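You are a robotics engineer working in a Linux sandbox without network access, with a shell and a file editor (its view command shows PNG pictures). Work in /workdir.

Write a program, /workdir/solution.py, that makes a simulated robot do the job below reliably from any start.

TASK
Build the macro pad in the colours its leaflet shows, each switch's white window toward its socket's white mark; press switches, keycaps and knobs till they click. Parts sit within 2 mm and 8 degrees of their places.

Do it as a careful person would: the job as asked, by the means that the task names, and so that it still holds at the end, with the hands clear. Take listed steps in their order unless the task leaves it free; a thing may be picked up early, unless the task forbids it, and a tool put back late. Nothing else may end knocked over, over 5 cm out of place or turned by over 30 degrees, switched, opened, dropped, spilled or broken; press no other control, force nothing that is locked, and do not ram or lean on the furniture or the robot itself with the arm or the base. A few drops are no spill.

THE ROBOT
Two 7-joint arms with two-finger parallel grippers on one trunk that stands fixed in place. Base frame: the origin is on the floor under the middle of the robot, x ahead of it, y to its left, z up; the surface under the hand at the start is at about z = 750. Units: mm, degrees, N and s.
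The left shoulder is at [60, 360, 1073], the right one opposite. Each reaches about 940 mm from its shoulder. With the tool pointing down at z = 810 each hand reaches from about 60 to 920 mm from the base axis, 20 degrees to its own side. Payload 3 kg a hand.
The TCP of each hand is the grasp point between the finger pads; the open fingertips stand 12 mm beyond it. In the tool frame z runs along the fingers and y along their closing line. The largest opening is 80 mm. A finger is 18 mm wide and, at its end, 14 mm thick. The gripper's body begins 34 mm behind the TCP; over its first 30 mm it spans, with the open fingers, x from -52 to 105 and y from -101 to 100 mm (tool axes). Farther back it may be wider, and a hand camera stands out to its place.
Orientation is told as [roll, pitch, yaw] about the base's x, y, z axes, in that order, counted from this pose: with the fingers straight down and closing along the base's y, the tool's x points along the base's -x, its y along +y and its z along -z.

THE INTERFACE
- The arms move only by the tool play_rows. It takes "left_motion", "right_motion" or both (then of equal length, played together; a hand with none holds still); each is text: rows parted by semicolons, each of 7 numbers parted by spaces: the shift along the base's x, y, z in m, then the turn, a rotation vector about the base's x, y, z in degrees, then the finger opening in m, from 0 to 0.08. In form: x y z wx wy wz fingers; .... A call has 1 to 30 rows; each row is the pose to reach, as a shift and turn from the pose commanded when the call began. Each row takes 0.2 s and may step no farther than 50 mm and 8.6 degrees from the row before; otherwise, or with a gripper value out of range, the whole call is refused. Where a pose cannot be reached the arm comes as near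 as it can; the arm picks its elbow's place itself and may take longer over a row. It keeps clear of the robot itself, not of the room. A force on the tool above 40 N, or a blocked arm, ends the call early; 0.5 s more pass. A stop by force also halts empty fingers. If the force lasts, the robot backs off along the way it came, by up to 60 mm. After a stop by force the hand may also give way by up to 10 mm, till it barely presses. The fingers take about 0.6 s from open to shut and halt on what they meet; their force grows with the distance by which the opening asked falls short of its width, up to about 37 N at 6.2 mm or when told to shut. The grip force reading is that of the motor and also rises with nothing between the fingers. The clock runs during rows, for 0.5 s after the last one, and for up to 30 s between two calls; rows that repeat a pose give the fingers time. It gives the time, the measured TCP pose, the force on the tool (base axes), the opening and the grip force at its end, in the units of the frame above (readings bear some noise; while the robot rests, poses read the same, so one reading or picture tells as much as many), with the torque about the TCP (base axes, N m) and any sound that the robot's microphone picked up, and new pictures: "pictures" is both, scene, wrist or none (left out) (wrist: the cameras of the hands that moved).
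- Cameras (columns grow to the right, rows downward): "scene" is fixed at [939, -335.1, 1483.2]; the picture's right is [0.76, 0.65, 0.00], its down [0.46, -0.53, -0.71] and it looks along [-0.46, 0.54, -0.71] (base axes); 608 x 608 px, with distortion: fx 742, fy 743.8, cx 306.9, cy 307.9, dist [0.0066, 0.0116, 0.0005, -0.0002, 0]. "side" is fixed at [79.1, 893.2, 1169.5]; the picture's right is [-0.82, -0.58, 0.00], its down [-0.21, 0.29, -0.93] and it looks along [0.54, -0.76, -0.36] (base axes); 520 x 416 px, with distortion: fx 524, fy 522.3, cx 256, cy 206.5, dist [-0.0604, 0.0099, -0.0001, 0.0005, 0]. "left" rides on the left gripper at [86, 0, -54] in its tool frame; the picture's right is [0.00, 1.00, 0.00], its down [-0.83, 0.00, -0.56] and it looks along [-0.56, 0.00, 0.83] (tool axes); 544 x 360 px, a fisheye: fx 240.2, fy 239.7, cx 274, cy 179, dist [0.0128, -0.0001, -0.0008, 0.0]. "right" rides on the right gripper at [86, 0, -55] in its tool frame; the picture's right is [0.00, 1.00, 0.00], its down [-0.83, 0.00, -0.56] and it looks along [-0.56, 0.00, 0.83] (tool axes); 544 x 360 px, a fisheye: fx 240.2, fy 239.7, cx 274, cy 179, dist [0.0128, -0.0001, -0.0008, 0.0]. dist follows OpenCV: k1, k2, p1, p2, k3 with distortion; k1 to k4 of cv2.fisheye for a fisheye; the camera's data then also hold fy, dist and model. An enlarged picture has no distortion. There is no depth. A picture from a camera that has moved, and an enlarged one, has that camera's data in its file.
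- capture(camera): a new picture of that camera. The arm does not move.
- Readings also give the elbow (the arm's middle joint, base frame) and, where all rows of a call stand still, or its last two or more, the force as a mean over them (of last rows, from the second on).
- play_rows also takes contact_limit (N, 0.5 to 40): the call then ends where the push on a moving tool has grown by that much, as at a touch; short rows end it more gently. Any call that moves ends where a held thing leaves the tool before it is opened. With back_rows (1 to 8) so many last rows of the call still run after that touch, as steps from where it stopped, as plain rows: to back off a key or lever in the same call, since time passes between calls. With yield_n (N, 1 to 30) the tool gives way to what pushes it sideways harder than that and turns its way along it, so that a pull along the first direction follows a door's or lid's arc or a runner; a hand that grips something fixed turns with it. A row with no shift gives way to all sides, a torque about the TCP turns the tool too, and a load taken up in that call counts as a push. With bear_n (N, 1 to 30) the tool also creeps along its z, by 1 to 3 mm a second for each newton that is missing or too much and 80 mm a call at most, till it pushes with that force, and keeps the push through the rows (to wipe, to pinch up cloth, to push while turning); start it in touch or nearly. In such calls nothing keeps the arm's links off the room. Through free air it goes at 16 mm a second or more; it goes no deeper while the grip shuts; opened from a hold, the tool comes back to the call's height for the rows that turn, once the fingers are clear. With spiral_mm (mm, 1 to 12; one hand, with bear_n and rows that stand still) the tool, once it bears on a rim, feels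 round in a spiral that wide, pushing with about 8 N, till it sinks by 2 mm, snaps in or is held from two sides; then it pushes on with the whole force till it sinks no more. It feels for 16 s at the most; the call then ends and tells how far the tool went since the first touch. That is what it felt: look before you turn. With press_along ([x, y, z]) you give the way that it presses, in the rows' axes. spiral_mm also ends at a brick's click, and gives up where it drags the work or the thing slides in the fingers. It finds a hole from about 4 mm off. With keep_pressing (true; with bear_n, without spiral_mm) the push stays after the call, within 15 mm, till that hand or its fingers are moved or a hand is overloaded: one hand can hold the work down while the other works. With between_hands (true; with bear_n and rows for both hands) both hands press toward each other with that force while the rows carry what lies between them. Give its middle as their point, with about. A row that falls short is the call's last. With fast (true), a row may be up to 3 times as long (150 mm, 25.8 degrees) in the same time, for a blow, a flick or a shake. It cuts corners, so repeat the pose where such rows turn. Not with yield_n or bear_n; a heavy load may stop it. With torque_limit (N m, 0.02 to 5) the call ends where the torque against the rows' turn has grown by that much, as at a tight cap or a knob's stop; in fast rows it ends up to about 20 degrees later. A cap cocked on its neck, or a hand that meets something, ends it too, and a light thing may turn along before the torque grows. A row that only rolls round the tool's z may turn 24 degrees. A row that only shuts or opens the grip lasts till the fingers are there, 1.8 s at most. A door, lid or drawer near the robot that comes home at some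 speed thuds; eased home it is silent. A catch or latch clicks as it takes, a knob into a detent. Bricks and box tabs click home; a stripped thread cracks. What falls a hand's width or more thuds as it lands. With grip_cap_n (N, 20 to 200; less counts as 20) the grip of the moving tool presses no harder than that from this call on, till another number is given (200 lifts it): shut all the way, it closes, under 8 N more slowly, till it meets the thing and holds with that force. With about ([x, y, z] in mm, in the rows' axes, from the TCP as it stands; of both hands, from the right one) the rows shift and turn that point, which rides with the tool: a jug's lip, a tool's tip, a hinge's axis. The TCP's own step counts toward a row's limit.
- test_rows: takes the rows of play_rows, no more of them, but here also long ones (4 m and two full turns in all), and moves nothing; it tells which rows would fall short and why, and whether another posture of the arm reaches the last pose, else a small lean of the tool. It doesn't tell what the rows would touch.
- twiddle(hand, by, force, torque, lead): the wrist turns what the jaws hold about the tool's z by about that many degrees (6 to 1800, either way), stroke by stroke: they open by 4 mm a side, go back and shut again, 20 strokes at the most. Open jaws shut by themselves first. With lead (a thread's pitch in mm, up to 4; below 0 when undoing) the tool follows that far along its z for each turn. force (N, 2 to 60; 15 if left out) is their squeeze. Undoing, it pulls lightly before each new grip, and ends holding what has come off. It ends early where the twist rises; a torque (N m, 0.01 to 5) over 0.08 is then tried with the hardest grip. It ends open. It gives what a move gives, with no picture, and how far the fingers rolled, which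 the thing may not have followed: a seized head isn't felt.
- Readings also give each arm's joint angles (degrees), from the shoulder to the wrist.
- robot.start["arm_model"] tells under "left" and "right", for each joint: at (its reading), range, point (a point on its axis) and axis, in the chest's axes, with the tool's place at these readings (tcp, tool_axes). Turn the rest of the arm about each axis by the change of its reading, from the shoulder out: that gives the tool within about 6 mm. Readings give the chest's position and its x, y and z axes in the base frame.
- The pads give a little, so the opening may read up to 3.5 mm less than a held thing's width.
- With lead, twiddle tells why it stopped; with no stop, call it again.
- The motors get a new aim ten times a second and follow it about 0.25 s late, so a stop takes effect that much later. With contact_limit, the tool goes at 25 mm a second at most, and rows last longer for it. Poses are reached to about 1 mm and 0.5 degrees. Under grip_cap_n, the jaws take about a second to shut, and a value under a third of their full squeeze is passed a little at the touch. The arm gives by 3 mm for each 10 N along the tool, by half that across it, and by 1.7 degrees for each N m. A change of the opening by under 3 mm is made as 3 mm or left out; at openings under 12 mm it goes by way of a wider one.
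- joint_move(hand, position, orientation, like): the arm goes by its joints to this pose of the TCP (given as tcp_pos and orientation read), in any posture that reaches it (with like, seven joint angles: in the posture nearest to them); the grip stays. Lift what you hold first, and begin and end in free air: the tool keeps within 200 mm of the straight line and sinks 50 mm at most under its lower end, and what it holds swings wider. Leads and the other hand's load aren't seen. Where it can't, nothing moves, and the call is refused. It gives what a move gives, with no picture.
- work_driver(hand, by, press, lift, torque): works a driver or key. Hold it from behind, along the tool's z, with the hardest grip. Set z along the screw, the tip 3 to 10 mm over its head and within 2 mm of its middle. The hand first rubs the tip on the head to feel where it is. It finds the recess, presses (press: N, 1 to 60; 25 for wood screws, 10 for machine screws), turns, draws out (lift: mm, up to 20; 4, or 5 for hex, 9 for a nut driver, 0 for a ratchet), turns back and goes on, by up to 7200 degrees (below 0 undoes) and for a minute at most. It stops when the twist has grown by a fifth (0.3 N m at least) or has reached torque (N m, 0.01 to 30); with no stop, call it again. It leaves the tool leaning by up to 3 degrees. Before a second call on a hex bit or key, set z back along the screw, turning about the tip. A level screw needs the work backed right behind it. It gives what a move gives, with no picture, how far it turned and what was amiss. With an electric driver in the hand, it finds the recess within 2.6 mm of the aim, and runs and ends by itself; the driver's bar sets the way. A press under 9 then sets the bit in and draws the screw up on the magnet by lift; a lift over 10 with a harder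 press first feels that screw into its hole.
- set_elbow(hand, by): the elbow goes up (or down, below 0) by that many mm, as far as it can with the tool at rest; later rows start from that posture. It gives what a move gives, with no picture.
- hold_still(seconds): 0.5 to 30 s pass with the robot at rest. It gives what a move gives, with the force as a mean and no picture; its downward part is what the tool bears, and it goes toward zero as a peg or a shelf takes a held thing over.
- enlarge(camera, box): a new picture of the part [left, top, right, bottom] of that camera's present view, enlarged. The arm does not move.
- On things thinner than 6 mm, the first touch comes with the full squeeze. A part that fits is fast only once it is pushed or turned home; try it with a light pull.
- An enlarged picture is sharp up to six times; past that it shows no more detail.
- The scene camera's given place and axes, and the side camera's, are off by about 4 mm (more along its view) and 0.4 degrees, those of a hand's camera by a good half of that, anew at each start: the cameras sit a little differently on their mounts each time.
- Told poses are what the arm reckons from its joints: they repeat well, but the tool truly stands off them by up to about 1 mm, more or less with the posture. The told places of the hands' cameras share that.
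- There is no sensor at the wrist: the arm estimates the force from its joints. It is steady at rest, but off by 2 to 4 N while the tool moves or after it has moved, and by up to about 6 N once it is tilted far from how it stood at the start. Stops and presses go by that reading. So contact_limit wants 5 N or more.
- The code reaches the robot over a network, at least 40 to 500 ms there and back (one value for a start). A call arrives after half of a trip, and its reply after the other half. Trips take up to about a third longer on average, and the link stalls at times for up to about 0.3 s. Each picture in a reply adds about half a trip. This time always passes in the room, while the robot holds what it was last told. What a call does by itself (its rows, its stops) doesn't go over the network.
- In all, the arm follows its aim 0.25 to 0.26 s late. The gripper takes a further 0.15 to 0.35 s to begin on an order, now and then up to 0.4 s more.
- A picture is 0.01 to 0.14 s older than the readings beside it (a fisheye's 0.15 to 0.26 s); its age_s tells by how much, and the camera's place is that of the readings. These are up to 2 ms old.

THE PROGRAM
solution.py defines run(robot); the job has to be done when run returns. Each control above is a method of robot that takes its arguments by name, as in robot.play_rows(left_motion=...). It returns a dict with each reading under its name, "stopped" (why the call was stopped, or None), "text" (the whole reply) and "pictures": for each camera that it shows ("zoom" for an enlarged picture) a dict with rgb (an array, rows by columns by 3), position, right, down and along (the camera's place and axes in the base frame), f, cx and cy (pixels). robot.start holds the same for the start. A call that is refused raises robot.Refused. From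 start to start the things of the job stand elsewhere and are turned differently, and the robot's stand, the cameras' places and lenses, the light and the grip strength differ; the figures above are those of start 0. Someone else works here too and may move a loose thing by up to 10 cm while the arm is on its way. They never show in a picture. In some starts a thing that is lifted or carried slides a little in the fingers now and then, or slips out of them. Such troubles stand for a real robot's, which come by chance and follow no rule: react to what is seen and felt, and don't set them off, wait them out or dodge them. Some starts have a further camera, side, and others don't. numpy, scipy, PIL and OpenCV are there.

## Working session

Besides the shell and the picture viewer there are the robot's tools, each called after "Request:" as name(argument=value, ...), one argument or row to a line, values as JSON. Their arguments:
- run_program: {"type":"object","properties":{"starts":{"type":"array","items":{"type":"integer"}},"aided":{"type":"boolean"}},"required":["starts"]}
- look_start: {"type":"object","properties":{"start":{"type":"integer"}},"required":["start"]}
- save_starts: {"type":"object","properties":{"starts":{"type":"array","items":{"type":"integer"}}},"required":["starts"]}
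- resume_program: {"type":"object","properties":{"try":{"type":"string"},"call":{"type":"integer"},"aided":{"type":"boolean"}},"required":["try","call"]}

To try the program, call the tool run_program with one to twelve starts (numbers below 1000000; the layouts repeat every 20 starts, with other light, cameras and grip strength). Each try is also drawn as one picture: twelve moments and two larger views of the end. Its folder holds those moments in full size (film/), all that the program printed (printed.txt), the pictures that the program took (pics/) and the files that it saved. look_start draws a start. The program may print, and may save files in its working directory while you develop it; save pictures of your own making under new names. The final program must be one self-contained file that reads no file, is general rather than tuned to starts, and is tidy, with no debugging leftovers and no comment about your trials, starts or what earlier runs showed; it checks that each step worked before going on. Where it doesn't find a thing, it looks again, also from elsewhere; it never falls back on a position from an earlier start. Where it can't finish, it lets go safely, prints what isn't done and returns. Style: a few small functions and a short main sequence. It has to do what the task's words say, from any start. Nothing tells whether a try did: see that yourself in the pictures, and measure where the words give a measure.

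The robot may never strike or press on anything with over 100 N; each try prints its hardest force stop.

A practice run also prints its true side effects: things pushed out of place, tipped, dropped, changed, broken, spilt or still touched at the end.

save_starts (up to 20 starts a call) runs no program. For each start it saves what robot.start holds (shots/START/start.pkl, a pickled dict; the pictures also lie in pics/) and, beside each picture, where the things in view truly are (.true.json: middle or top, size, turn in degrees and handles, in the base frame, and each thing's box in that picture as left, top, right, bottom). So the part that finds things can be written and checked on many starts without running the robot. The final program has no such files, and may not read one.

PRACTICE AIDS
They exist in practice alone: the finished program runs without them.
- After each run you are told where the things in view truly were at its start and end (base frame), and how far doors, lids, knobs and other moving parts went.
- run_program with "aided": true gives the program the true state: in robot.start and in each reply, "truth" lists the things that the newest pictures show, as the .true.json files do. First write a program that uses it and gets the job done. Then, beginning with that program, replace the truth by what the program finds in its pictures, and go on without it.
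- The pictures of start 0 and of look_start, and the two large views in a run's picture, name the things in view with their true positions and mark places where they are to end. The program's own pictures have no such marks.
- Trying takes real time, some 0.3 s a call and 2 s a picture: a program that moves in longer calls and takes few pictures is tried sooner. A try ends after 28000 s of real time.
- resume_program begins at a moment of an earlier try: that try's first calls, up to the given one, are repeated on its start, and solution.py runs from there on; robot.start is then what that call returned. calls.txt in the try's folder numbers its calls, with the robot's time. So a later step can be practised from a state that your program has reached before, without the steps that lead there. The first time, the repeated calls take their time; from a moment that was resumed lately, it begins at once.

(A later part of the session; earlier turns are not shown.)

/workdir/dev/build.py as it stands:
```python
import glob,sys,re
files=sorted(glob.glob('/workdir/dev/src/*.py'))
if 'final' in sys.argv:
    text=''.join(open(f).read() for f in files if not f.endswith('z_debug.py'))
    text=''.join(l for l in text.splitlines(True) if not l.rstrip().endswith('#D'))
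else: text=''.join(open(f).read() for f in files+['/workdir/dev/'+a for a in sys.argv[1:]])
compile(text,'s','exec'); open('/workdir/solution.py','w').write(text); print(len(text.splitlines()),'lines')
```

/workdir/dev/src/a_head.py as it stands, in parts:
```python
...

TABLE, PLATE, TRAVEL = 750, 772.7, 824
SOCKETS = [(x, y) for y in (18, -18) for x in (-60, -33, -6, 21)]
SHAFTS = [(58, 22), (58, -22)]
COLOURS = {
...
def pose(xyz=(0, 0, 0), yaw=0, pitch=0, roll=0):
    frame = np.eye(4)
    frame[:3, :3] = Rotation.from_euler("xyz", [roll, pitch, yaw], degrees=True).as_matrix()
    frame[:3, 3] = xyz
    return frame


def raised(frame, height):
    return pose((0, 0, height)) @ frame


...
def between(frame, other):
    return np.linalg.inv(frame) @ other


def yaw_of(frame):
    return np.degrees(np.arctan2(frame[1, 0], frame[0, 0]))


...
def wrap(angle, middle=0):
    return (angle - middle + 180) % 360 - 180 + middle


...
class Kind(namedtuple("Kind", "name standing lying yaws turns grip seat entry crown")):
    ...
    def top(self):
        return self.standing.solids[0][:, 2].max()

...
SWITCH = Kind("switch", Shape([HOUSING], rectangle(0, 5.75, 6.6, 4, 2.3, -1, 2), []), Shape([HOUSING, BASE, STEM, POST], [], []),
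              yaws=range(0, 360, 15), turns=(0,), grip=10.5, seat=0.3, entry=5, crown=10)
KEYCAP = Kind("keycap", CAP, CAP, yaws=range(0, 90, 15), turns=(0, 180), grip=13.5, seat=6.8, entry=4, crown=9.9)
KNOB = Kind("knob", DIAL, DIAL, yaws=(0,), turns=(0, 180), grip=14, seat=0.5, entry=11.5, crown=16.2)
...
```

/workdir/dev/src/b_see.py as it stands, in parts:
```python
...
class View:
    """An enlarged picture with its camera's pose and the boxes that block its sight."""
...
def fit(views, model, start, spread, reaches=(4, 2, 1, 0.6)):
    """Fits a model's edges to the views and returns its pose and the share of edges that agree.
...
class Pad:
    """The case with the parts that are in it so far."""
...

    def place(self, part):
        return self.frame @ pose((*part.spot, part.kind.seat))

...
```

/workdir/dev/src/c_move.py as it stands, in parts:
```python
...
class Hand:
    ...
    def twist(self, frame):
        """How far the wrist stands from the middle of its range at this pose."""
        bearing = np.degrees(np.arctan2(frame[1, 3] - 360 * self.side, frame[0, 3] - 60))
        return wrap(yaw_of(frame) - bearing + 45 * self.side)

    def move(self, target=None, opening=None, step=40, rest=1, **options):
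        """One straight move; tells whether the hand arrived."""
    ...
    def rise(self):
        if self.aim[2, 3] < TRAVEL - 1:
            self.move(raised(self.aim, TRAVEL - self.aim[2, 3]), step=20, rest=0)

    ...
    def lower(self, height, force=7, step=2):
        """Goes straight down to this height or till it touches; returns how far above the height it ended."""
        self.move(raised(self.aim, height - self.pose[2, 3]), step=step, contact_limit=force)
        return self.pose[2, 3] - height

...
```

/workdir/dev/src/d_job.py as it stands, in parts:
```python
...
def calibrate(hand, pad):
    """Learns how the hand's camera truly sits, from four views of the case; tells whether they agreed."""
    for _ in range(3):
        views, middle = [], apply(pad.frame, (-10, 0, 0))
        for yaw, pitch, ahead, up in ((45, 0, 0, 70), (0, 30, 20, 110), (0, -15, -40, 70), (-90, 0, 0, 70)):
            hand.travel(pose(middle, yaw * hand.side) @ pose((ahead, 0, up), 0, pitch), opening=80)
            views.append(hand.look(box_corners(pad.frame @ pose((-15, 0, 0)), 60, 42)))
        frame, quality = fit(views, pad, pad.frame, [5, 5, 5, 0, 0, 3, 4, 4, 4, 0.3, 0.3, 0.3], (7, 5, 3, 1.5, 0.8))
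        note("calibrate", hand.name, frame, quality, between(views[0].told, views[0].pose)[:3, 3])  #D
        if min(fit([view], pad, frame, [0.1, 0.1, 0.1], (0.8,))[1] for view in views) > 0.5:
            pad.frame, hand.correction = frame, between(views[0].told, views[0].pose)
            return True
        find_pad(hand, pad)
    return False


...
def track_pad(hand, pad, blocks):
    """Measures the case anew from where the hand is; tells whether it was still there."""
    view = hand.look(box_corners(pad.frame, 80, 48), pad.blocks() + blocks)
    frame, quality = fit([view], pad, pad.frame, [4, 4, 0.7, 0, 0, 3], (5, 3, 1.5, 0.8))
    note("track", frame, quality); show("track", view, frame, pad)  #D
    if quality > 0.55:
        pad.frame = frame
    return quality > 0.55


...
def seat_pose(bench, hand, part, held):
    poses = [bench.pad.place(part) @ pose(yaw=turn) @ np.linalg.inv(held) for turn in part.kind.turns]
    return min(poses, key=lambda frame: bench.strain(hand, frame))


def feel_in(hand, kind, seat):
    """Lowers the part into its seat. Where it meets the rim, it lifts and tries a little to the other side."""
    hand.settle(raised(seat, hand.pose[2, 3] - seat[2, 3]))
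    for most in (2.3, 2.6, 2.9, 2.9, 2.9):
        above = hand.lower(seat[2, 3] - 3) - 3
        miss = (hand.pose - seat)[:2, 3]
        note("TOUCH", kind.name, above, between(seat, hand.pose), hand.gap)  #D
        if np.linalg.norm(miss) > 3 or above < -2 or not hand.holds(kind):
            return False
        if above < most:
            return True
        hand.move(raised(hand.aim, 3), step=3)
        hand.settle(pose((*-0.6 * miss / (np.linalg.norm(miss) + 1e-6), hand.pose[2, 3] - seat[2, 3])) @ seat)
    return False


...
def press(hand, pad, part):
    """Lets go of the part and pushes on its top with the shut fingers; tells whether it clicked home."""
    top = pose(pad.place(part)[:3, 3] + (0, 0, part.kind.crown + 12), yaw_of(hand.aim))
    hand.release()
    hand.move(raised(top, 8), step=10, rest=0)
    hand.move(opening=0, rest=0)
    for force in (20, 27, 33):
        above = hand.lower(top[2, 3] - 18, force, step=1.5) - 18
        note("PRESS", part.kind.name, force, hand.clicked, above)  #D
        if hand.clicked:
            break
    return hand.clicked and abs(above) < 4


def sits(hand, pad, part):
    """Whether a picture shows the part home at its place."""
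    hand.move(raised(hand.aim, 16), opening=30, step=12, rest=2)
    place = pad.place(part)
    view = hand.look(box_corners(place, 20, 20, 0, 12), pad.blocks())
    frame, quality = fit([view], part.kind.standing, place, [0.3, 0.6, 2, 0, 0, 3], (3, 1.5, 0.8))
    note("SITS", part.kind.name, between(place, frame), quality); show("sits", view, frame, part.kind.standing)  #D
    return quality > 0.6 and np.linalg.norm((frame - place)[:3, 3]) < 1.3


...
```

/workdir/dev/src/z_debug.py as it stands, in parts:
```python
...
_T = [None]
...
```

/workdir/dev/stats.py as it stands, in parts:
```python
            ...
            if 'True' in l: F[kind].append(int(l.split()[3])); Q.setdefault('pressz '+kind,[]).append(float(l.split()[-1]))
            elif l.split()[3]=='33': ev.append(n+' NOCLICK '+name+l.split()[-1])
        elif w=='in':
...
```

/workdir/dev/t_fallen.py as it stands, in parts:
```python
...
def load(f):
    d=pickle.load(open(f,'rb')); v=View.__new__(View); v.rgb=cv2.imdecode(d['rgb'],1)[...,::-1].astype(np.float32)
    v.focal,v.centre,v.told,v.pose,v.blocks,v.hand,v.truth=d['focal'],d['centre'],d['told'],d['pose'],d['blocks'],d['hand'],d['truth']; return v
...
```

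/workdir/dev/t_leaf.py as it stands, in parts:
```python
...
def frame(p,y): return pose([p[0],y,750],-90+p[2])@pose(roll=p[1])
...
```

```bash
cd /workdir && python - <<'EOF'
import json,glob,collections
Z=collections.defaultdict(set)
for f in glob.glob('shots/*/pics/*.true.json')+glob.glob('shots/*/*.true.json'):
    d=json.load(open(f))
    L=d if isinstance(d,list) else d.get('things',d)
    for t in L:
        p=t.get('middle') or t.get('top')
        Z[t['name'].split()[-1]].add(round(p[2],1))
print(dict(Z))
EOF
grep -h "calibrate" runs/010_*/log.txt runs/017_*/log.txt | cut -c1-120
```

```text
#13 calibrate left [554.83 209.60 773.91|r0.0 p0.0 y-86.5] 0.12 [0.14 0.09 0.14 0.13] [-2.36 -1.37 -6.85]
#23 calibrate left [497.81 204.95 772.22|r0.0 p0.0 y-86.6] 0.94 [0.96 0.93 0.95 0.92] [-1.99 -2.26 -3.3 ]
#14 calibrate right [512.77 109.52 772.98|r0.0 p0.0 y111.1] 0.92 [0.9  0.94 0.9  0.96] [-1.    3.06  0.32]
#23 calibrate left [513.75 108.72 772.89|r0.0 p0.0 y111.2] 0.90 [0.91 0.96 0.88 0.88] [-2.53  1.71  6.25]
#14 calibrate right [462.11 126.55 771.60|r0.0 p0.0 y-61.1] 0.92 [0.89 0.95 0.89 0.95] [ 1.19  0.63 -6.02]
#23 calibrate left [462.59 126.56 773.39|r0.0 p0.0 y-60.9] 0.90 [0.95 0.94 0.91 0.92] [-1.66  1.16  1.36]
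#13 calibrate left [498.31 237.47 777.30|r0.0 p0.0 y87.4] 0.11 [0.07 0.12 0.11 0.12] [ 0.61  0.91 -6.02]
#23 calibrate left [542.94 202.16 772.95|r0.0 p0.0 y69.8] 0.87 [0.87 0.93 0.87 0.86] [-0.8  -0.12  3.05]
#14 calibrate right [551.37 32.10 771.72|r0.0 p0.0 y-102.7] 0.84 [0.87 0.94 0.86 0.85] [0.06 0.63 2.36]
#23 calibrate left [551.41 32.57 772.94|r0.0 p0.0 y-102.7] 0.94 [0.93 0.95 0.93 0.94] [-0.79  2.21 -2.  ]
#14 calibrate right [580.93 99.80 773.79|r0.0 p0.0 y79.0] 0.85 [0.84 0.93 0.82 0.91] [0.77 3.44 0.91]
#23 calibrate left [579.64 101.20 772.27|r0.0 p0.0 y79.0] 0.90 [0.91 0.95 0.89 0.92] [-3.14 -1.01  1.82]
#14 calibrate right [533.19 191.60 773.18|r0.0 p0.0 y-167.3] 0.95 [0.94 0.96 0.93 0.94] [-1.26  1.76  3.48]
#23 calibrate left [532.96 191.57 772.24|r0.0 p0.0 y-167.4] 0.95 [0.95 0.95 0.94 0.93] [1.15 0.52 4.28]
#13 calibrate left [612.66 218.63 772.48|r0.0 p0.0 y-104.1] 0.94 [0.95 0.96 0.94 0.94] [ 0.34 -1.08  0.34]
#14 calibrate right [531.30 138.42 773.98|r0.0 p0.0 y163.7] 0.90 [0.91 0.93 0.91 0.84] [ 0.54  0.43 -2.72]
#23 calibrate left [530.24 138.51 772.91|r0.0 p0.0 y163.6] 0.84 [0.87 0.92 0.91 0.74] [-0.62 -1.52 -1.93]
#14 calibrate right [506.98 134.20 771.46|r0.0 p0.0 y-36.5] 0.91 [0.91 0.94 0.89 0.91] [ 1.64 -0.12 -1.76]
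#23 calibrate left [506.84 134.45 772.23|r0.0 p0.0 y-37.1] 0.90 [0.92 0.95 0.88 0.85] [-0.73 -2.6  -6.15]
#14 calibrate right [492.25 79.97 771.64|r0.0 p0.0 y-106.2] 0.93 [0.93 0.96 0.94 0.89] [ 3.89  0.3  -0.75]
#23 calibrate left [493.11 79.99 773.46|r0.0 p0.0 y-105.8] 0.91 [0.93 0.96 0.91 0.92] [-0.75  0.73 -4.69]
#14 calibrate right [537.91 79.33 772.96|r0.0 p0.0 y86.1] 0.88 [0.83 0.95 0.85 0.9 ] [ 1.21 -0.74  1.11]
#23 calibrate left [537.85 80.11 772.34|r0.0 p0.0 y86.4] 0.92 [0.94 0.95 0.9  0.92] [0.45 1.13 0.36]
#14 calibrate right [551.10 32.57 772.34|r0.0 p0.0 y-102.4] 0.92 [0.53 2.8  1.17]
#23 calibrate left [551.37 32.60 772.71|r0.0 p0.0 y-102.7] 0.91 [-0.68  1.45 -1.78]
#14 calibrate right [531.37 138.34 773.50|r0.0 p0.0 y163.6] 0.89 [ 0.52  0.39 -2.33]
#23 calibrate left [530.43 138.74 771.27|r0.0 p0.0 y162.8] 0.87 [ 0.78 -2.2  -0.28]Traceback (most recent call last):
  File "<stdin>", line 8, in <module>
TypeError: 'NoneType' object is not subscriptable
```

```bash
cd /workdir && python - <<'EOF'
import glob,re,numpy as np
num=lambda s:[float(x) for x in re.findall(r'-?\d+\.?\d*',s)]
for d in sorted(glob.glob('runs/010_*')+glob.glob('runs/017_*')):
    L=open(d+'/log.txt').read().splitlines(); R={}; hand=None; z=None; kind=None
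    for l in L:
        w=l.split()
        if w[1]=='=====': kind=w[3]
        if w[1]=='.': hand=w[2]; z=num(l.split('[')[1])[2]
        if w[1]=='fine' and num(l.split('fine')[1])[6]>.62: R.setdefault((hand,kind,'fine'),[]).append(num(l.split('fine')[1])[2])
        if w[1]=='track': R.setdefault((hand,kind,'pad'),[]).append(num(l.split('track')[1])[2])
        if w[1]=='TOUCH': R.setdefault((hand,kind,'touch'),[]).append(z)
        if w[1]=='PRESS' and 'True' in l: R.setdefault((hand,kind,'press'),[]).append(z)
    print(d[5:],' | '.join('%s%s %s %.1f'%(k[0],k[1][:2],k[2],np.median(v))+('(%.1f-%.1f)'%(min(v),max(v)) if k[2]=='touch' else '') for k,v in R.items() if k[1]!='knob'))
EOF
```

```text
010_start0 lsw fine 786.4 | lsw pad 772.2 | lsw touch 784.8(784.7-785.1) | lsw press 795.0 | lke fine 773.7 | lke pad 772.2 | lke touch 793.6(793.3-794.2) | lke press 801.9
010_start1 lsw fine 787.4 | lsw pad 773.6 | lsw touch 785.4(785.0-786.1) | lsw press 795.6 | rke fine 773.4 | rke pad 771.5 | rke touch 793.5(792.4-793.7) | rke press 801.3 | lke fine 774.3 | lke pad 772.8 | lke touch 794.8(794.3-795.2) | lke press 801.9
010_start10 lsw fine 787.0 | lsw pad 773.2 | lsw touch 785.3(785.0-785.5) | lsw press 795.5 | lke fine 773.8 | lke pad 772.6 | lke touch 793.7(793.6-793.8) | lke press 802.0 | rke fine 773.3 | rke pad 771.7 | rke touch 793.2(792.8-793.9) | rke press 802.0
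010_start11 lsw fine 787.8 | lsw pad 772.9 | lsw touch 786.0(784.8-789.5) | lsw press 795.3 | lke fine 774.5 | lke pad 772.9 | lke touch 794.1(793.8-794.9) | lke press 802.2
010_start14 lsw fine 787.1 | lsw pad 773.0 | lsw touch 785.3(784.9-793.4) | lsw press 795.3 | rke fine 772.7 | rke pad 771.2 | rke touch 792.9(792.7-793.6) | rke press 801.8
010_start3 lsw fine 786.3 | lsw pad 772.2 | lsw touch 784.4(784.0-784.7) | lsw press 794.5 | rke fine 775.2 | rke pad 773.7 | rke touch 795.4(795.2-796.4) | rke press 802.6 | lke fine 774.5 | lke pad 772.9 | lke touch 794.2(794.2-794.2) | lke press 802.2
010_start4 lsw fine 786.6 | lsw pad 772.3 | lsw touch 784.8(784.6-785.2) | lsw press 795.0 | lke fine 773.9 | lke pad 772.2 | lke touch 794.1(793.8-794.4) | lke press 802.0
010_start5 lsw fine 786.8 | lsw pad 772.6 | lsw touch 785.0(784.9-785.3) | lsw press 795.2 | lke fine 774.0 | lke pad 772.6 | lke touch 793.9(793.4-795.0) | lke press 802.0
010_start6 lsw fine 786.6 | lsw pad 773.1 | lsw touch 786.8(784.5-788.9) | lsw press 795.2 | lke fine 774.0 | lke pad 773.0 | lke touch 794.5(794.0-795.0) | lke press 802.0 | rke fine 775.2 | rke pad 773.8 | rke touch 795.3(794.9-796.2) | rke press 802.4
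010_start7 lsw fine 786.6 | lsw pad 772.2 | lsw touch 784.9(784.7-787.8) | lsw press 795.3 | lke fine 774.0 | lke pad 772.1 | lke touch 794.3(794.1-795.8) | lke press 801.8 | rke fine 773.1 | rke pad 771.4 | rke touch 793.1(792.7-793.4) | rke press 801.5
010_start8 lsw fine 787.1 | lsw pad 773.3 | lsw touch 785.3(785.0-785.5) | lsw press 795.5 | lke fine 774.6 | lke pad 773.3 | lke touch 794.7(794.7-794.7) | lke press 802.4 | rke fine 772.9 | rke pad 771.6 | rke touch 793.0(792.9-793.6) | rke press 801.4
010_start9 lsw fine 786.5 | lsw pad 772.4 | lsw touch 784.8(784.8-785.0) | lsw press 795.2 | rke fine 774.3 | rke pad 773.1 | rke touch 794.4(794.0-795.1) | rke press 801.3
017_start14 lsw fine 786.7 | lsw pad 772.7 | lsw touch 785.0(784.8-785.4) | lsw press 795.3 | rke fine 773.8 | rke pad 772.5 | rke touch 794.0(793.5-794.5) | rke press 801.7
017_start6 lsw fine 785.6 | lsw pad 771.2 | lsw touch 784.8(784.5-785.7) | lsw press 795.0 | lke fine 772.8 | lke pad 771.4 | lke touch 793.0(793.0-793.0) | lke press 802.0 | rke fine 774.8 | rke pad 773.5 | rke touch 795.0(794.2-795.2) | rke press 802.5
```

```bash
cd /workdir && python - <<'EOF'
import json,glob,collections
Z=collections.defaultdict(set)
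fs=glob.glob('shots/*/pics/*.true.json')+glob.glob('shots/*/*.true.json')
print(len(fs)); d=json.load(open(fs[0])); print(str(d)[:500])
for f in fs:
    d=json.load(open(f))
    L=d if isinstance(d,list) else d.get('things',d)
    for t in L:
        for k,v in t.items():
            if isinstance(v,list) and len(v)==3 and ('mid' in k or 'top' in k): Z[t['name'].split()[-1],k].add(round(v[2],1))
print(dict(Z))
EOF
cat dev/t_cal.py | head -40; cat dev/tools.py | head -40
```

```text
80
{'time_s': 0.0, 'things': [{'name': 'macro pad case', 'centre': [580.0, 100.0, 767.0], 'size': [160.0, 95.0, 34.0], 'yaw': 79.0, 'tilt': 0, 'foot_top_z': [750.0, 784.0], 'box': [200, 246, 280, 295]}, {'name': 'red key switch', 'centre': [621.0, 430.0, 788.0], 'size': [16.0, 16.0, 18.0], 'yaw': -90.0, 'tilt': 0, 'foot_top_z': [778.0, 797.0], 'box': [169, 209, 178, 216]}, {'name': 'white keycap', 'centre': [575.0, -104.0, 779.0], 'size': [18.0, 18.0, 10.0], 'yaw': -89.0, 'tilt': 0, 'foot_top_z': [
{}
import M,time
from M import *
from data import *
np.set_printoptions(suppress=True,linewidth=200,precision=2)
S=[(x,y) for y in(18,-18) for x in(-60,-33,-6,21)]
E=np.array(sum([rectangle(x,y,0,7.47,7.47,1)+rectangle(x,y+11.28,0,4.05,1.48,-1) for x,y in S],[]))
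CAL={}
for s in (2,27,36,45,53):
    D=load(s); c=[t for t in D['truth'] if 'case' in t['name']][0]; case=pose([*c['centre'][:2],772.7],c['yaw'])
    for h in('left','right'):
        if 'touch_'+h not in D: continue
        out=[]
        for idx in([0,1,2,3,4,5,6],[0,1,2,4],[0,4,6],[0,3,4,5]):
            V=[mkview(M,D['cal_%s%d'%(h,k)]) for k in idx]; t=time.time(); lock=idx==[0,3,4,5]
            st=case.copy(); st[2,3]=D['touch_'+h]
            f,q=fit(V,lambda e:E,st,[5,5,0 if lock else 5,0,0,3,4,4,4,.3,.3,.3],(7,5,3,1.5,.8)); C=np.linalg.inv(V[0].told)@V[0].pose
            out.append('dz %.2f q %.2f'%(f[2,3]-D['touch_'+h],q))
        CAL[s,h]=C; V=[mkview(M,D['cal_%s%d'%(h,k)],C) for k in (0,3,4,5)]
        print(s,h,out,C[:3,3],np.degrees(cv2.Rodrigues(C[:3,:3])[0].ravel()),f[:3,3],round(yaw_of(f),1),'%.2fs'%(time.time()-t),'spread',np.abs([(fit([v],lambda e:E,f,[5,5,5,0,0,3])[0]-f)[:3,3] for v in V]).max(0))
pickle.dump(CAL,open('CAL.pkl','wb'))
import sys; sys.path.insert(0,'/workdir/dev')
from base import *
def ld(p): return pickle.load(open(p,'rb'))
def ortho(pic,c,yaw,z,w,h,s):
    u,v=np.meshgrid((np.arange(int(w*s))-(w*s-1)/2)/s,-(np.arange(int(h*s))-(h*s-1)/2)/s)
    a=np.radians(yaw); P=np.stack([c[0]+u*np.cos(a)-v*np.sin(a),c[1]+u*np.sin(a)+v*np.cos(a),0*u+z],-1)
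    q=project(pic,P.reshape(-1,3)).reshape(u.shape+(2,)).astype(np.float32)
    return cv2.remap(pic['rgb'],q[...,0],q[...,1],cv2.INTER_LINEAR)
def ray(pic,uv):
    uv=np.atleast_2d(uv); x=(uv[:,0]-pic['cx'])/pic['f']; y=(uv[:,1]-pic['cy'])/pic.get('fy',pic['f'])
    if pic.get('model')=='fisheye':
        r=np.hypot(x,y)+1e-9; k=pic['dist']; t=r.copy()
        for _ in range(5): t=r/(1+k[0]*t**2+k[1]*t**4+k[2]*t**6+k[3]*t**8)
        x,y,z=x/r*np.sin(t),y/r*np.sin(t),np.cos(t)
    else: z=np.ones_like(x)
    return x[:,None]*pic['right']+y[:,None]*pic['down']+z[:,None]*pic['along']
def onz(pic,uv,z):
    d=ray(pic,uv); return pic['position']+d*((z-pic['position'][2])/d[:,2])[:,None]
def blobs(pic,thr,amin=10):
    g=pic['rgb'].min(2).astype(np.float32)
    th=cv2.morphologyEx(g,cv2.MORPH_TOPHAT,np.ones((thr,thr),np.uint8))
    n,l,st,c=cv2.connectedComponentsWithStats((th>45).astype(np.uint8))
    return [c[i] for i in range(1,n) if st[i,4]>amin]
```

```bash
cd /workdir && python - <<'EOF'
import json,glob,collections
Z=collections.defaultdict(set)
for f in glob.glob('shots/*/pics/*.true.json'):
    for t in json.load(open(f))['things']:
        Z[t['name'].split()[-1]].add(tuple(t['foot_top_z']))
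print(dict(Z))
EOF
cat dev/M.py; cat dev/t_fallen.py | head -30
```

```text
{'case': {(750.0, 784.0)}, 'switch': {(778.0, 797.0)}, 'keycap': {(774.0, 784.0)}}
import cv2
import numpy as np
from scipy.ndimage import gaussian_filter1d, maximum_filter
from scipy.optimize import least_squares, linear_sum_assignment
from scipy.spatial.transform import Rotation


def pose(xyz=(0, 0, 0), yaw=0, pitch=0, roll=0):
    frame = np.eye(4)
    frame[:3, :3] = Rotation.from_euler("xyz", [roll, pitch, yaw], degrees=True).as_matrix()
    frame[:3, 3] = xyz
    return frame


def apply(frame, points):
    return np.asarray(points, float) @ frame[:3, :3].T + frame[:3, 3]


def yaw_of(frame):
    return np.degrees(np.arctan2(frame[1, 0], frame[0, 0]))


def wrap(angle, middle=0):
    return (angle - middle + 180) % 360 - 180 + middle


def camera_pose(picture):
    frame = np.eye(4)
    frame[:3] = np.array([picture[key] for key in ("right", "down", "along", "position")]).T
    return frame


class View:
    def __init__(self, picture, correction):
        self.rgb = picture["rgb"].astype(np.float32)
        self.focal, self.centre = picture["f"], np.array([picture["cx"], picture["cy"]])
        self.told = camera_pose(picture)
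        self.pose, self.blocks = self.told @ correction, []

    def pixels(self, points, camera=None):
        local = apply(np.linalg.inv(self.pose if camera is None else camera), points)
        return self.centre + self.focal * local[..., :2] / np.maximum(local[..., 2:], 1)

    def colours(self, pixels):
        flat = pixels.reshape(-1, pixels.shape[-2], 2).astype(np.float32)
        found = cv2.remap(self.rgb, flat, None, cv2.INTER_LINEAR, borderMode=cv2.BORDER_REPLICATE)
        return found.reshape(pixels.shape[:-1] + (3,))


class Hand:
    def __init__(self, robot, name):
        self.robot, self.name, self.side = robot, name, 1 if name == "left" else -1
        self.reply, self.opening, self.correction = robot.start, 80, np.eye(4)
        self.lens = robot.start["pictures"][name]
        self.mount = np.linalg.inv(self.pose) @ camera_pose(self.lens)
        self.aim = self.pose

    @property
    def pose(self):
        roll, pitch, yaw = self.reply[self.name + "_orientation"]
        return pose(self.reply[self.name + "_tcp_pos"], yaw, pitch, roll)

    @property
    def gap(self):
        return self.reply[self.name + "_finger_gap"]

    def move(self, target=None, opening=None, step=40, rest=1, **options):
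        target = self.aim if target is None else target
        self.opening = self.opening if opening is None else opening
        shift = target[:3, 3] - self.aim[:3, 3]
        turn = Rotation.from_matrix(target[:3, :3] @ self.aim[:3, :3].T).as_rotvec(degrees=True)
        count = int(max(np.linalg.norm(shift) / step, np.linalg.norm(turn) / 8)) + 1
        shares = np.minimum(np.arange(1, count + rest + 1) / count, 1)
        rows = [[*share * shift / 1000, *share * turn, self.opening / 1000] for share in shares]
        motion = "; ".join(" ".join(f"{value:.6f}" for value in row) for row in rows)
        self.reply = self.robot.play_rows(**{self.name + "_motion": motion}, **options)
        arrived = not self.reply["stopped"] and np.linalg.norm((self.pose - target)[:3, 3]) < 2.5
        self.aim = target if arrived else self.pose
        return arrived

    def look(self, points):
        local = apply(np.linalg.inv(self.pose @ self.mount @ self.correction), points)
        off_axis = np.linalg.norm(local[:, :2], axis=1, keepdims=True)
        angle = np.arctan2(off_axis, local[:, 2:])
        radius = angle if self.lens.get("model") == "fisheye" else np.tan(np.minimum(angle, 1.3))
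        pixels = [self.lens["cx"], self.lens["cy"]] + self.lens["f"] * radius * local[:, :2] / off_axis
        size = np.array(self.lens["rgb"].shape[1::-1])
        low, high = np.clip(pixels.min(0), 0, size - 40), np.clip(pixels.max(0), 40, size)
        box = [int(value) for value in (*low, *np.maximum(high, low + 40))]
        return View(self.robot.enlarge(camera=self.name, box=box)["pictures"]["zoom"], self.correction)


def box_corners(frame, half_x, half_y, low=0, high=0):
    return apply(frame, [[x, y, z] for x in (-half_x, half_x) for y in (-half_y, half_y) for z in (low, high)])


def nudged(frame, change):
    step = np.eye(4)
    step[:3, :3] = cv2.Rodrigues(np.radians(change[3:]))[0]
    step[:3, 3] = change[:3]
    return frame @ step


def rectangle(x, y, z, half_x, half_y, sign, pieces=1):
    corners = np.array([[x, y, z]]) + np.array([[1, 1, 0], [-1, 1, 0], [-1, -1, 0], [1, -1, 0], [1, 1, 0]]) * [half_x, half_y, 0]
    return [[*a + (b - a) * k / pieces, *a + (b - a) * (k + 1) / pieces, sign]
            for a, b in zip(corners, corners[1:]) for k in range(pieces)]


def hidden(points, eye, blocks):
    covered = np.zeros(len(points), bool)
    for frame, low, high in blocks:
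        inverse = np.linalg.inv(frame)
        origin = apply(inverse, eye)
        rays = apply(inverse, points) - origin + 1e-9
        near, far = np.sort([(low - origin) / rays, (high - origin) / rays], axis=0)
        covered |= near.max(1) < np.minimum(far.min(1), 1)
    return covered


def find_edges(view, frame, edges, reach):
    ends = apply(frame, edges[:, :6].reshape(-1, 2, 3))
    pixels = view.pixels(ends)
    seen = ((pixels > 2) & (pixels < np.array(view.rgb.shape[1::-1]) - 3)).all((1, 2))
    seen &= ~hidden(ends.reshape(-1, 3), view.pose[:3, 3], view.blocks).reshape(-1, 2).any(1)
    edges, ends, pixels = edges[seen], ends[seen], pixels[seen]
    if not len(edges):
        return np.zeros((0, 3)), np.zeros((0, 2)), np.zeros((0, 2)), np.zeros(0)
    along = pixels[:, 1] - pixels[:, 0]
    normal = along[:, ::-1] * [-1, 1] / np.linalg.norm(along, axis=1, keepdims=True)
    per_mm = view.focal / ((ends.mean(1) - view.pose[:3, 3]) @ view.pose[:3, 2])[:, None]
    offsets = np.linspace(-reach, reach, 41)
    line = pixels[:, :1] + np.linspace(0.15, 0.85, 12)[:, None] * along[:, None]
    grid = line[:, :, None] + offsets[:, None] * (normal * per_mm)[:, None, None]
    blur = max(1.3, 0.12 / (reach / 20))
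    slope = gaussian_filter1d(view.colours(grid).mean(1), blur, axis=1, order=1, mode="nearest") * blur * 2.5
    strength = np.where(edges[:, 6:] == 0, np.linalg.norm(slope, axis=2), edges[:, 6:] * slope.mean(2))
    peaks = (strength[:, 1:-1] > strength[:, :-2]) & (strength[:, 1:-1] >= strength[:, 2:])
    best = (strength[:, 1:-1] * peaks * (1 - 0.6 * (offsets[1:-1] / reach) ** 2)).argmax(1) + 1
    before, top, after = (strength[np.arange(len(best)), best + k] for k in (-1, 0, 1))
    offset = offsets[best] + reach / 40 * (after - before) / np.maximum(2 * top - before - after, 1e-6)
    middle = (edges[:, :3] + edges[:, 3:6]) / 2
    found = view.pixels(ends.mean(1)) + np.clip(offset, -reach, reach)[:, None] * normal * per_mm
    return middle, found, normal / per_mm, (top > 3) & (top >= before) & (top >= after)


def fit(views, model, start, spread, reaches=(4, 2, 1, 0.6)):
    spread = np.r_[spread, np.zeros(12 - len(spread))]
    free, change = spread > 0, np.zeros(12)
    cameras = [view.pose for view in views]

    def misfit(change, hits):
        frame = nudged(start, change[:6])
        return np.concatenate([((view.pixels(apply(frame, points), nudged(camera, change[6:])) - found) * normal).sum(1)
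                               for view, camera, (points, found, normal, _) in zip(views, cameras, hits)])

    for reach in reaches:
        frame = nudged(start, change[:6])
        hits = [find_edges(view, frame, model(apply(np.linalg.inv(frame), view.pose[:3, 3])), reach) for view in views]
        valid = np.concatenate([hit[3] for hit in hits])
        errors = misfit(change, hits)
        slopes = np.array([misfit(change + 1e-3 * unit, hits) - errors for unit in np.eye(12)[free]]).T / 1e-3
        step = np.zeros(free.sum())
        for width in reach * np.array([0.6, 0.4, 0.3, 0.2, 0.2, 0.2]):
            weighted = slopes.T * valid / (1 + ((errors + slopes @ step) / width) ** 2) / 0.2 ** 2
            step = -np.linalg.solve(weighted @ slopes + np.diag(spread[free] ** -2.0),
                                    weighted @ errors + change[free] / spread[free] ** 2)
        change[free] += step
        for view, camera in zip(views, cameras):
            view.pose = nudged(camera, change[6:])
    agreeing = valid * np.exp(-0.5 * (misfit(change, hits) / 0.25) ** 2)
    return nudged(start, change[:6]), agreeing.sum() / (len(agreeing) + 1)


def ring(half, corner, z, steps=3):
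    angles = np.radians([quarter + k * 90 / steps for quarter in (0, 90, 180, 270) for k in range(steps + 1)])
    signs = np.repeat([[1, 1], [-1, 1], [-1, -1], [1, -1]], steps + 1, axis=0)
    return np.c_[signs * (half - corner) + corner * np.c_[np.cos(angles), np.sin(angles)], np.full(len(angles), z)]


def outline(vertices, eye):
    rays = vertices - eye
    ahead = rays.mean(0) / np.linalg.norm(rays.mean(0))
    flat = rays @ np.linalg.svd(ahead[None])[2][1:].T / (rays @ ahead)[:, None]
    hull = vertices[cv2.convexHull(np.float32(flat * 1000), returnPoints=False).ravel()]
    edges = []
    for a, b in zip(hull, np.roll(hull, 1, axis=0)):
        pieces = int(np.linalg.norm(np.cross(b - a, ahead)) / 3 + 0.6)
        edges += [[*a + (b - a) * k / pieces, *a + (b - a) * (k + 1) / pieces, 0] for k in range(pieces)]
    return edges


SOCKETS = [(x, y) for y in (18, -18) for x in (-60, -33, -6, 21)]
SHAFTS = [(58, 22), (58, -22)]
MARK = 11.3
SWITCH = np.vstack([ring(7.8, 0.5, 0, 1), ring(7.8, 0.5, 5.2, 1), ring(6.4, 0.5, 6.6, 1)])
KEYCAP = np.vstack([ring(8.8, 0.4, 0.3), ring(8.7, 0.4, 8.4), ring(8.25, 0.4, 9.45), ring(7.2, 0.4, 9.9)])
KNOB = np.vstack([ring(10.5, 10.5, 0, 6), ring(11, 11, 0.5, 6), ring(11, 11, 15.2, 6), ring(10, 10, 16.2, 6)])
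WINDOW = rectangle(0, 5.75, 6.6, 4, 2.3, -1, 2)
KNOB_FACE = [[*a, *b, 0] for a, b in zip(KNOB[-28:], np.roll(KNOB[-28:], -1, axis=0)) if np.linalg.norm(a - b) > 1]
MODELS = dict(switch=lambda e: np.array(outline(SWITCH, e) + WINDOW), keycap=lambda e: np.array(outline(KEYCAP, e)), knob=lambda e: np.array(outline(KNOB, e) + KNOB_FACE))


def top_view(view, centre, half):
    across = np.arange(-half, half + 1.0)
    points = np.stack(np.meshgrid(across, across, [0.0], indexing="ij"), -1)[:, :, 0] + centre
    pixels = view.pixels(points)
    seen = ((pixels > 0) & (pixels < view.rgb.shape[1::-1])).all(2)
    return view.colours(pixels), points, seen


def blobs(view, centre, half):
    picture, points, seen = top_view(view, centre, half)
    smooth = cv2.GaussianBlur(np.log(picture + 15), None, 0.8)
    down, right = np.gradient(smooth, axis=(0, 1))
    sides = []
    for angle in np.arange(16) * np.pi / 8:
        spoke = np.zeros((29, 29), np.uint8)
        for radius in range(7, 14):
            spoke[14 + round(radius * np.cos(angle)), 14 + round(radius * np.sin(angle))] = 1
        sides.append(cv2.dilate(np.linalg.norm(down * np.cos(angle) + right * np.sin(angle), axis=2) * seen, spoke))
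    closed = cv2.GaussianBlur(np.sort(sides, axis=0)[1:6].mean(0).astype(np.float32), None, 2)
    peaks = (closed == maximum_filter(closed, 15)) & (closed > 0.025) & seen
    return points[peaks], closed[peaks], picture, seen
import pickle,time,sys
from multiprocessing import Pool
src=open('src/a_head.py').read()+open('src/b_see.py').read()
def note(*a): pass
exec(src)
cv2.setNumThreads(1)
np.set_printoptions(suppress=True,linewidth=200,precision=2)
def load(f):
    d=pickle.load(open(f,'rb')); v=View.__new__(View); v.rgb=cv2.imdecode(d['rgb'],1)[...,::-1].astype(np.float32)
    v.focal,v.centre,v.told,v.pose,v.blocks,v.hand,v.truth=d['focal'],d['centre'],d['told'],d['pose'],d['blocks'],d['hand'],d['truth']; return v
KINDS=dict(switch=SWITCH,keycap=KEYCAP)
def part_of(t): w=t['name'].split(); return Part(KINDS[w[-1]],w[0],(0,0))
def draw(v,frame,model,size=200):
    im=np.clip(v.rgb,0,255).astype(np.uint8).copy(); E=model.edges(between(frame,v.pose)[:3,3])
    for e in v.pixels(apply(frame,E[:,:6].reshape(-1,2,3))): cv2.line(im,tuple(np.int32(e[0]*16)),tuple(np.int32(e[1]*16)),(0,255,0),1,cv2.LINE_AA,4)
    return cv2.resize(im[...,::-1],(size,size),interpolation=cv2.INTER_AREA)
I=pickle.load(open('drops.pkl','rb'))
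```

```bash
cd /workdir/dev && cat > t_lock.py <<'EOF'
import pickle,glob,re,os,sys
from multiprocessing import Pool
def note(*a): pass
exec(open('src/a_head.py').read()+open('src/b_see.py').read())
cv2.setNumThreads(1); np.set_printoptions(suppress=True,linewidth=200,precision=2)
num=lambda s:[float(x) for x in re.findall(r'-?\d+\.?\d*',s)]
def load(d,n,C=np.eye(4)):
    p=pickle.load(open('%s/v%03d.pkl'%(d,n),'rb')); v=View.__new__(View); v.rgb=cv2.imdecode(p['rgb'],1)[...,::-1].astype(np.float32)
    v.focal,v.centre,v.told,v.blocks,v.hand,v.name=p['focal'],p['centre'],p['told'],p['blocks'],p['hand'],p['name']; v.pose=v.told@C; return v
K=dict(switch=SWITCH,keycap=KEYCAP,knob=KNOB)
def job(d):
    L=[l.split() for l in open(d+'/log.txt')]; C={}; out=[]; R={}
    V=sorted(int(f[-7:-4]) for f in glob.glob(d+'/v*.pkl')); pad=Pad()
    for w in L:
        n=int(w[0][1:])
        if w[1]=='=====': kind=K[w[3]]
        if w[1]=='calibrate':
            v=num(' '.join(w[3:]))
            if v[6]<.6: continue
            for lock in (0,1):
                vs=[load(d,k) for k in V if k<=n][-4:]
                f,q=fit(vs,pad,pose((*v[:2],PLATE),v[5]),[5,5,0 if lock else 5,0,0,3,4,4,4,.3,.3,.3],(7,5,3,1.5,.8))
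                C[w[2],lock]=between(vs[0].told,vs[0].pose); R[w[2],'cal',lock]=[f[2,3]-PLATE]; R[w[2],'q',lock]=[q]
        if w[1]=='fine':
            v=num(' '.join(w[2:]))
            if v[6]<.65: continue
            for lock in (0,1):
                name=load(d,n).name; vs=[load(d,k,C[name,lock]) for k in [k for k in V if k<=n][-2:]]
                f,q=fit(vs,kind.standing,pose(v[:3],v[5]),[4,4,6,0,0,10*(kind is not KNOB)])
                R.setdefault((name,kind.name,lock),[]).append(f[2,3]-(786.7 if kind is SWITCH else 774))
    return d[-11:]+' '+' | '.join('%s %s %.2f>%.2f'%(k[0][0],k[1][:3],np.median(R[k]),np.median(R[k[:2]+(1,)]))+(' (%.1f %.1f)'%(min(R[k[:2]+(1,)]),max(R[k[:2]+(1,)])) if len(R[k])>1 else '') for k in R if k[2]==0 and k[1]!='knob')
for r in Pool(2).map(job,sorted(glob.glob('../runs/010_*')+glob.glob('../runs/017_*'))): print(r)
EOF
time python t_lock.py
```

```text
/010_start0 l cal -0.48>0.00 | l q 0.94>0.92 | l swi -0.30>0.39 (-0.0 0.7) | l key -0.30>0.40 (-0.0 1.0)
/010_start1 r cal 0.28>0.00 | r q 0.92>0.92 | l cal 0.20>0.00 | l q 0.90>0.90 | l swi 0.71>0.45 (-0.0 0.6) | r key -0.66>-1.06 (-1.6 -0.3) | l key 0.27>0.04 (-0.1 0.2)
010_start10 r cal -1.10>0.00 | r q 0.92>0.84 | l cal 0.69>0.00 | l q 0.90>0.86 | l swi 0.29>-0.72 (-1.2 -0.5) | l key -0.15>-1.10 (-1.2 -1.0) | r key -0.70>0.92 (0.6 1.4)
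010_start11 l cal 0.25>0.00 | l q 0.87>0.86 | l swi 1.07>0.71 (-0.5 0.9) | l key 0.45>0.10 (-0.3 0.3)
010_start14 r cal -0.98>0.00 | r q 0.84>0.79 | l cal 0.24>0.00 | l q 0.94>0.94 | l swi 0.34>-0.01 (-0.7 0.2) | r key -1.31>0.04 (-0.2 0.4)
/010_start3 r cal 1.08>0.00 | r q 0.85>0.80 | l cal -0.43>0.00 | l q 0.90>0.89 | l swi -0.38>0.18 (0.1 0.6) | r key 1.23>-0.26 (-0.3 0.4) | l key 0.53>1.15
/010_start4 r cal 0.48>0.00 | r q 0.95>0.93 | l cal -0.46>0.00 | l q 0.95>0.93 | l swi -0.12>0.47 (0.2 0.7) | l key -0.13>0.49 (0.2 0.8)
/010_start5 l cal -0.22>0.00 | l q 0.94>0.94 | l swi 0.11>0.45 (0.2 0.7) | l key 0.04>0.37 (-0.1 0.5)
/010_start6 r cal 1.28>0.00 | r q 0.90>0.80 | l cal 0.21>0.00 | l q 0.85>0.84 | l swi -0.14>-0.41 (-1.0 -0.3) | l key 0.05>-0.22 (-0.3 -0.1) | r key 1.14>-0.53 (-0.7 0.6)
/010_start7 r cal -1.24>0.00 | r q 0.90>0.82 | l cal -0.47>0.00 | l q 0.90>0.88 | l swi -0.06>0.68 (0.4 1.0) | l key -0.04>0.66 (0.3 0.9) | r key -0.86>0.97 (0.5 1.1)
/010_start8 r cal -1.06>0.00 | r q 0.93>0.84 | l cal 0.75>0.00 | l q 0.91>0.86 | l swi 0.38>-0.74 (-1.0 -0.6) | l key 0.61>-0.51 | r key -1.09>0.61 (0.4 1.0)
/010_start9 r cal 0.26>0.00 | r q 0.88>0.88 | l cal -0.36>0.00 | l q 0.92>0.91 | l swi -0.17>0.33 (0.0 0.8) | r key 0.29>-0.09 (-0.4 0.3)
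017_start14 r cal -0.36>0.00 | r q 0.92>0.92 | l cal 0.01>0.00 | l q 0.91>0.91 | l swi -0.01>-0.04 (-0.3 0.2) | r key -0.02>0.59 (0.1 1.3)
/017_start6 r cal 0.80>0.00 | r q 0.89>0.84 | l cal -1.44>0.00 | l q 0.87>0.78 | l swi -1.14>0.92 (-0.4 1.4) | l key -1.18>0.75 (0.7 0.8) | r key 0.84>-0.24 (-0.6 -0.0)
real	0m9.119s
user	0m14.809s
sys	0m0.775s
```

```bash
cd /workdir/dev && sed -i 's/\[5,5,0 if lock else 5,/[5,5,float(sys.argv[1]) if lock else 5,/' t_lock.py && for s in 0.06 0.1; do python t_lock.py $s | grep -E "start(10|14|3|6|8) " | cut -c1-260; echo; done
```

```text
010_start10 r cal -1.10>-0.17 | r q 0.92>0.86 | l cal 0.69>0.11 | l q 0.90>0.87 | l swi 0.29>-0.55 (-1.0 -0.3) | l key -0.15>-0.95 (-1.0 -0.9) | r key -0.70>0.67 (0.4 1.1)
010_start14 r cal -0.98>-0.08 | r q 0.84>0.80 | l cal 0.24>0.04 | l q 0.94>0.94 | l swi 0.34>0.05 (-0.7 0.3) | r key -1.31>-0.06 (-0.3 0.3)
/010_start3 r cal 1.08>0.10 | r q 0.85>0.81 | l cal -0.43>-0.07 | l q 0.90>0.89 | l swi -0.38>0.10 (-0.0 0.6) | r key 1.23>-0.12 (-0.2 0.5) | l key 0.53>1.05
/010_start6 r cal 1.28>0.15 | r q 0.90>0.82 | l cal 0.21>0.04 | l q 0.85>0.84 | l swi -0.14>-0.36 (-1.0 -0.2) | l key 0.05>-0.17 (-0.3 -0.1) | r key 1.14>-0.35 (-0.6 0.8)
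/010_start8 r cal -1.06>-0.17 | r q 0.93>0.87 | l cal 0.75>0.12 | l q 0.91>0.87 | l swi 0.38>-0.57 (-0.8 -0.4) | l key 0.61>-0.34 | r key -1.09>0.33 (0.1 0.7)
017_start14 r cal -0.36>-0.07 | r q 0.92>0.92 | l cal 0.01>0.00 | l q 0.91>0.91 | l swi -0.01>-0.03 (-0.3 0.2) | r key -0.02>0.46 (-0.0 1.1)
/017_start6 r cal 0.80>0.13 | r q 0.89>0.86 | l cal -1.44>-0.13 | l q 0.87>0.79 | l swi -1.14>0.72 (-0.6 1.2) | l key -1.18>0.58 (0.5 0.7) | r key 0.84>-0.08 (-0.4 0.1)

010_start10 r cal -1.10>-0.40 | r q 0.92>0.89 | l cal 0.69>0.26 | l q 0.90>0.88 | l swi 0.29>-0.34 (-0.8 -0.1) | l key -0.15>-0.75 (-0.8 -0.6) | r key -0.70>0.32 (0.0 0.8)
010_start14 r cal -0.98>-0.22 | r q 0.84>0.81 | l cal 0.24>0.09 | l q 0.94>0.94 | l swi 0.34>0.12 (-0.6 0.4) | r key -1.31>-0.26 (-0.5 0.1)
/010_start3 r cal 1.08>0.23 | r q 0.85>0.82 | l cal -0.43>-0.15 | l q 0.90>0.90 | l swi -0.38>-0.01 (-0.1 0.5) | r key 1.23>0.07 (0.0 0.6) | l key 0.53>0.93
/010_start6 r cal 1.28>0.40 | r q 0.90>0.84 | l cal 0.21>0.08 | l q 0.85>0.85 | l swi -0.14>-0.30 (-0.9 -0.2) | l key 0.05>-0.12 (-0.2 -0.0) | r key 1.14>-0.04 (-0.3 1.1)
/010_start8 r cal -1.06>-0.40 | r q 0.93>0.89 | l cal 0.75>0.27 | l q 0.91>0.89 | l swi 0.38>-0.34 (-0.6 -0.2) | l key 0.61>-0.11 | r key -1.09>-0.07 (-0.3 0.3)
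017_start14 r cal -0.36>-0.15 | r q 0.92>0.92 | l cal 0.01>0.01 | l q 0.91>0.91 | l swi -0.01>-0.03 (-0.3 0.2) | r key -0.02>0.33 (-0.2 1.0)
/017_start6 r cal 0.80>0.31 | r q 0.89>0.87 | l cal -1.44>-0.35 | l q 0.87>0.81 | l swi -1.14>0.39 (-0.9 0.9) | l key -1.18>0.28 (0.2 0.4) | r key 0.84>0.16 (-0.2 0.4)
```

```bash
cd /workdir/dev && cp -r src src_v3_backup && python - <<'EOF'
import re
p='src/d_job.py'; s=open(p).read()
def rep(a,b):
    global s
    assert s.count(a)==1,a
    s=s.replace(a,b)
rep("fit(views, pad, pad.frame, [5, 5, 5, 0, 0, 3, 4, 4, 4, 0.3, 0.3, 0.3], (7, 5, 3, 1.5, 0.8))","fit(views, pad, pad.nominal(), [5, 5, 0.14, 0, 0, 3, 4, 4, 4, 0.3, 0.3, 0.3], (7, 5, 3, 1.5, 0.8))")
rep("fit([view], pad, pad.frame, [4, 4, 0.7, 0, 0, 3], (5, 3, 1.5, 0.8))","fit([view], pad, pad.nominal(), [4, 4, 0.5, 0, 0, 3], (5, 3, 1.5, 0.8))")
rep("for most in (2.3, 2.6, 2.9, 2.9, 2.9):","for most in np.linspace(2.3, min(kind.entry - 1, 4), 5):")
rep("        if above < most:\n","        if above < most or hand.pose[2, 3] < PLATE + FINGERTIP + 0.8:\n")
rep('''    top = pose(pad.place(part)[:3, 3] + (0, 0, part.kind.crown + 12), yaw_of(hand.aim))''','''    top = pose(pad.place(part)[:3, 3] + (0, 0, part.kind.crown + FINGERTIP), yaw_of(hand.aim))''')
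rep('''    for force in (20, 27, 33):
        above = hand.lower(top[2, 3] - 18, force, step=1.5) - 18
        note("PRESS", part.kind.name, force, hand.clicked, above)  #D
        if hand.clicked:
            break
    return hand.clicked and abs(above) < 4
''','''    on_top = abs(hand.lower(top[2, 3] - 14, 14, step=1.5) - 15) < 4.5
    note("PRESS", part.kind.name, 14, hand.clicked, hand.pose[2, 3] - top[2, 3])  #D
    for force in (22, 27, 30, 30):
        if on_top and not hand.clicked:
            hand.move(rest=5, bear_n=force)
            note("PRESS", part.kind.name, force, hand.clicked, hand.pose[2, 3] - top[2, 3])  #D
    hand.move(raised(hand.aim, 34), step=17, rest=0)
    return on_top and hand.clicked
''')
rep("    hand.move(raised(hand.aim, 16), opening=30, step=12, rest=2)\n    place = pad.place(part)\n","    place = pad.place(part)\n    hand.move(pose(place[:3, 3] + (0, 0, 40), yaw_of(hand.aim)), opening=30, step=12, rest=3)\n")
rep("return quality > 0.6 and np.linalg.norm((frame - place)[:3, 3]) < 1.3","return quality > 0.6 and np.abs(between(place, frame)[:2, 3]).max() < 1.3 and abs((frame - place)[2, 3]) < 0.7")
open(p,'w').write(s)
p='src/b_see.py'; s=open(p).read()
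rep('''    def place(self, part):
''','''    def nominal(self):
        return raised(self.frame, PLATE - self.frame[2, 3])

    def place(self, part):
''')
open(p,'w').write(s)
p='src/a_head.py'; s=open(p).read()
rep("TABLE, PLATE, TRAVEL = 750, 772.7, 824\n","TABLE, PLATE, TRAVEL = 750, 772.7, 824\nFINGERTIP = 12\n")
open(p,'w').write(s)
EOF
sed -i "s/elif l.split()\[3\]=='33'/elif l.split()[3]=='30'/" stats.py; cat x_drop.py
```

```text
_R = np.random.default_rng(int(time.time() * 1000) % 100000)
def try_install(b, part):
    note("=====", part.colour, part.kind.name, part.spot)
    try: h, held, origin = pick(b, part)
    except Stuck as e: note("SKIP", e); return
    h.rise()
    target = raised(seat_pose(b, h, part, held), 44 - part.kind.seat)
    shift = target[:3, 3] - h.aim[:3, 3]; n = int(np.linalg.norm(shift) / 25) + 2; k = _R.integers(1, n + 1)
    turn = np.clip(wrap(yaw_of(target) - yaw_of(h.aim), h.twist(target) - h.twist(h.aim)), -7 * n, 7 * n)
    rows = [[*(min(i / n, 1) * shift / 1000), 0, 0, min(i / n, 1) * turn, 0 if i < k - 1 else 0.03] for i in range(1, min(k + 3, n + 3))]
    h.reply = h.robot.play_rows(**{h.name + "_motion": "; ".join(" ".join("%.5f" % v for v in r) for r in rows)}); h.aim = h.pose; h.opening = 30
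    at = h.pose[:3, 3]; h.move(opening=43); survey(h, at[:2]); T = _T[0] or []
    T = [t for t in T if part.colour in t["name"] and part.kind.name in t["name"] and not any(np.allclose(t["centre"], s["centre"], atol=2.5) for s in _T[1] if s["name"] == t["name"])]
    _T[1] = _T[1] + T
    for t in T[:1]:
        note("LIES", t); print(part.kind.name, "at", at.round(), "LIES", t["centre"], t.get("tilt"), t["yaw"]); c = np.array(t["centre"]); c[2] = max(c[2], 775)
        for yaw, off in ((0, (45, 0, 62)), (-70 * h.side, (0, 0, 55)), (50 * h.side, (0, 0, 55))):
            h.travel(pose(c, yaw) @ pose(off)); h.look(box_corners(pose(t["centre"]), 28, 28))
```

```bash
cd /workdir/dev && cat > x_lose.py <<'EOF'

_done, _insert, _install, _turn_up, _P = set(), insert, install, turn_up, dict(switch=.4, keycap=.35, knob=.7)
_R = []
def insert(b, h, part, held):
    if not _R: _R.append(np.random.default_rng(int(abs(b.pad.frame[0, 3] * 1000)) % 9973))
    R = _R[0]
    if part in _done or (_done.add(part), R.random())[1] > _P[part.kind.name]: return _insert(b, h, part, held)
    h.rise(); target = raised(seat_pose(b, h, part, held), 44 - part.kind.seat)
    shift = target[:3, 3] - h.aim[:3, 3]; n = int(np.linalg.norm(shift) / 25) + 2; k = R.integers(1, n + 1)
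    turn = np.clip(wrap(yaw_of(target) - yaw_of(h.aim), h.twist(target) - h.twist(h.aim)), -7 * n, 7 * n)
    rows = [[*(min(i / n, 1) * shift / 1000), 0, 0, min(i / n, 1) * turn, 0 if i < k - 1 else 0.03] for i in range(1, min(k + 3, n + 3))]
    h.reply = h.robot.play_rows(**{h.name + "_motion": "; ".join(" ".join("%.5f" % v for v in r) for r in rows)}); h.aim = h.pose
    h.move(opening=0, rest=3); note("LOSE", part.colour, part.kind.name, h.pose[:3, 3])
    return False
def turn_up(b, h, part, point):
    try: return _turn_up(b, h, part, point)
    finally: note("TRUTH", [(t["name"][:12], t["centre"], t.get("tilt"), t["yaw"]) for t in _T[0] or [] if part.colour in t["name"] and part.kind.name in t["name"] and np.linalg.norm(np.array(t["centre"][:2]) - point[:2]) < 40])
def install(b, part):
    if part.kind is KEYCAP and not any(p.spot == part.spot for p in b.pad.parts): return
    try: _install(b, part)
    except Stuck as e: note("FAILED", e); print("FAILED", e)
EOF
python build.py x_lose.py
```

```text
1006 lines
```

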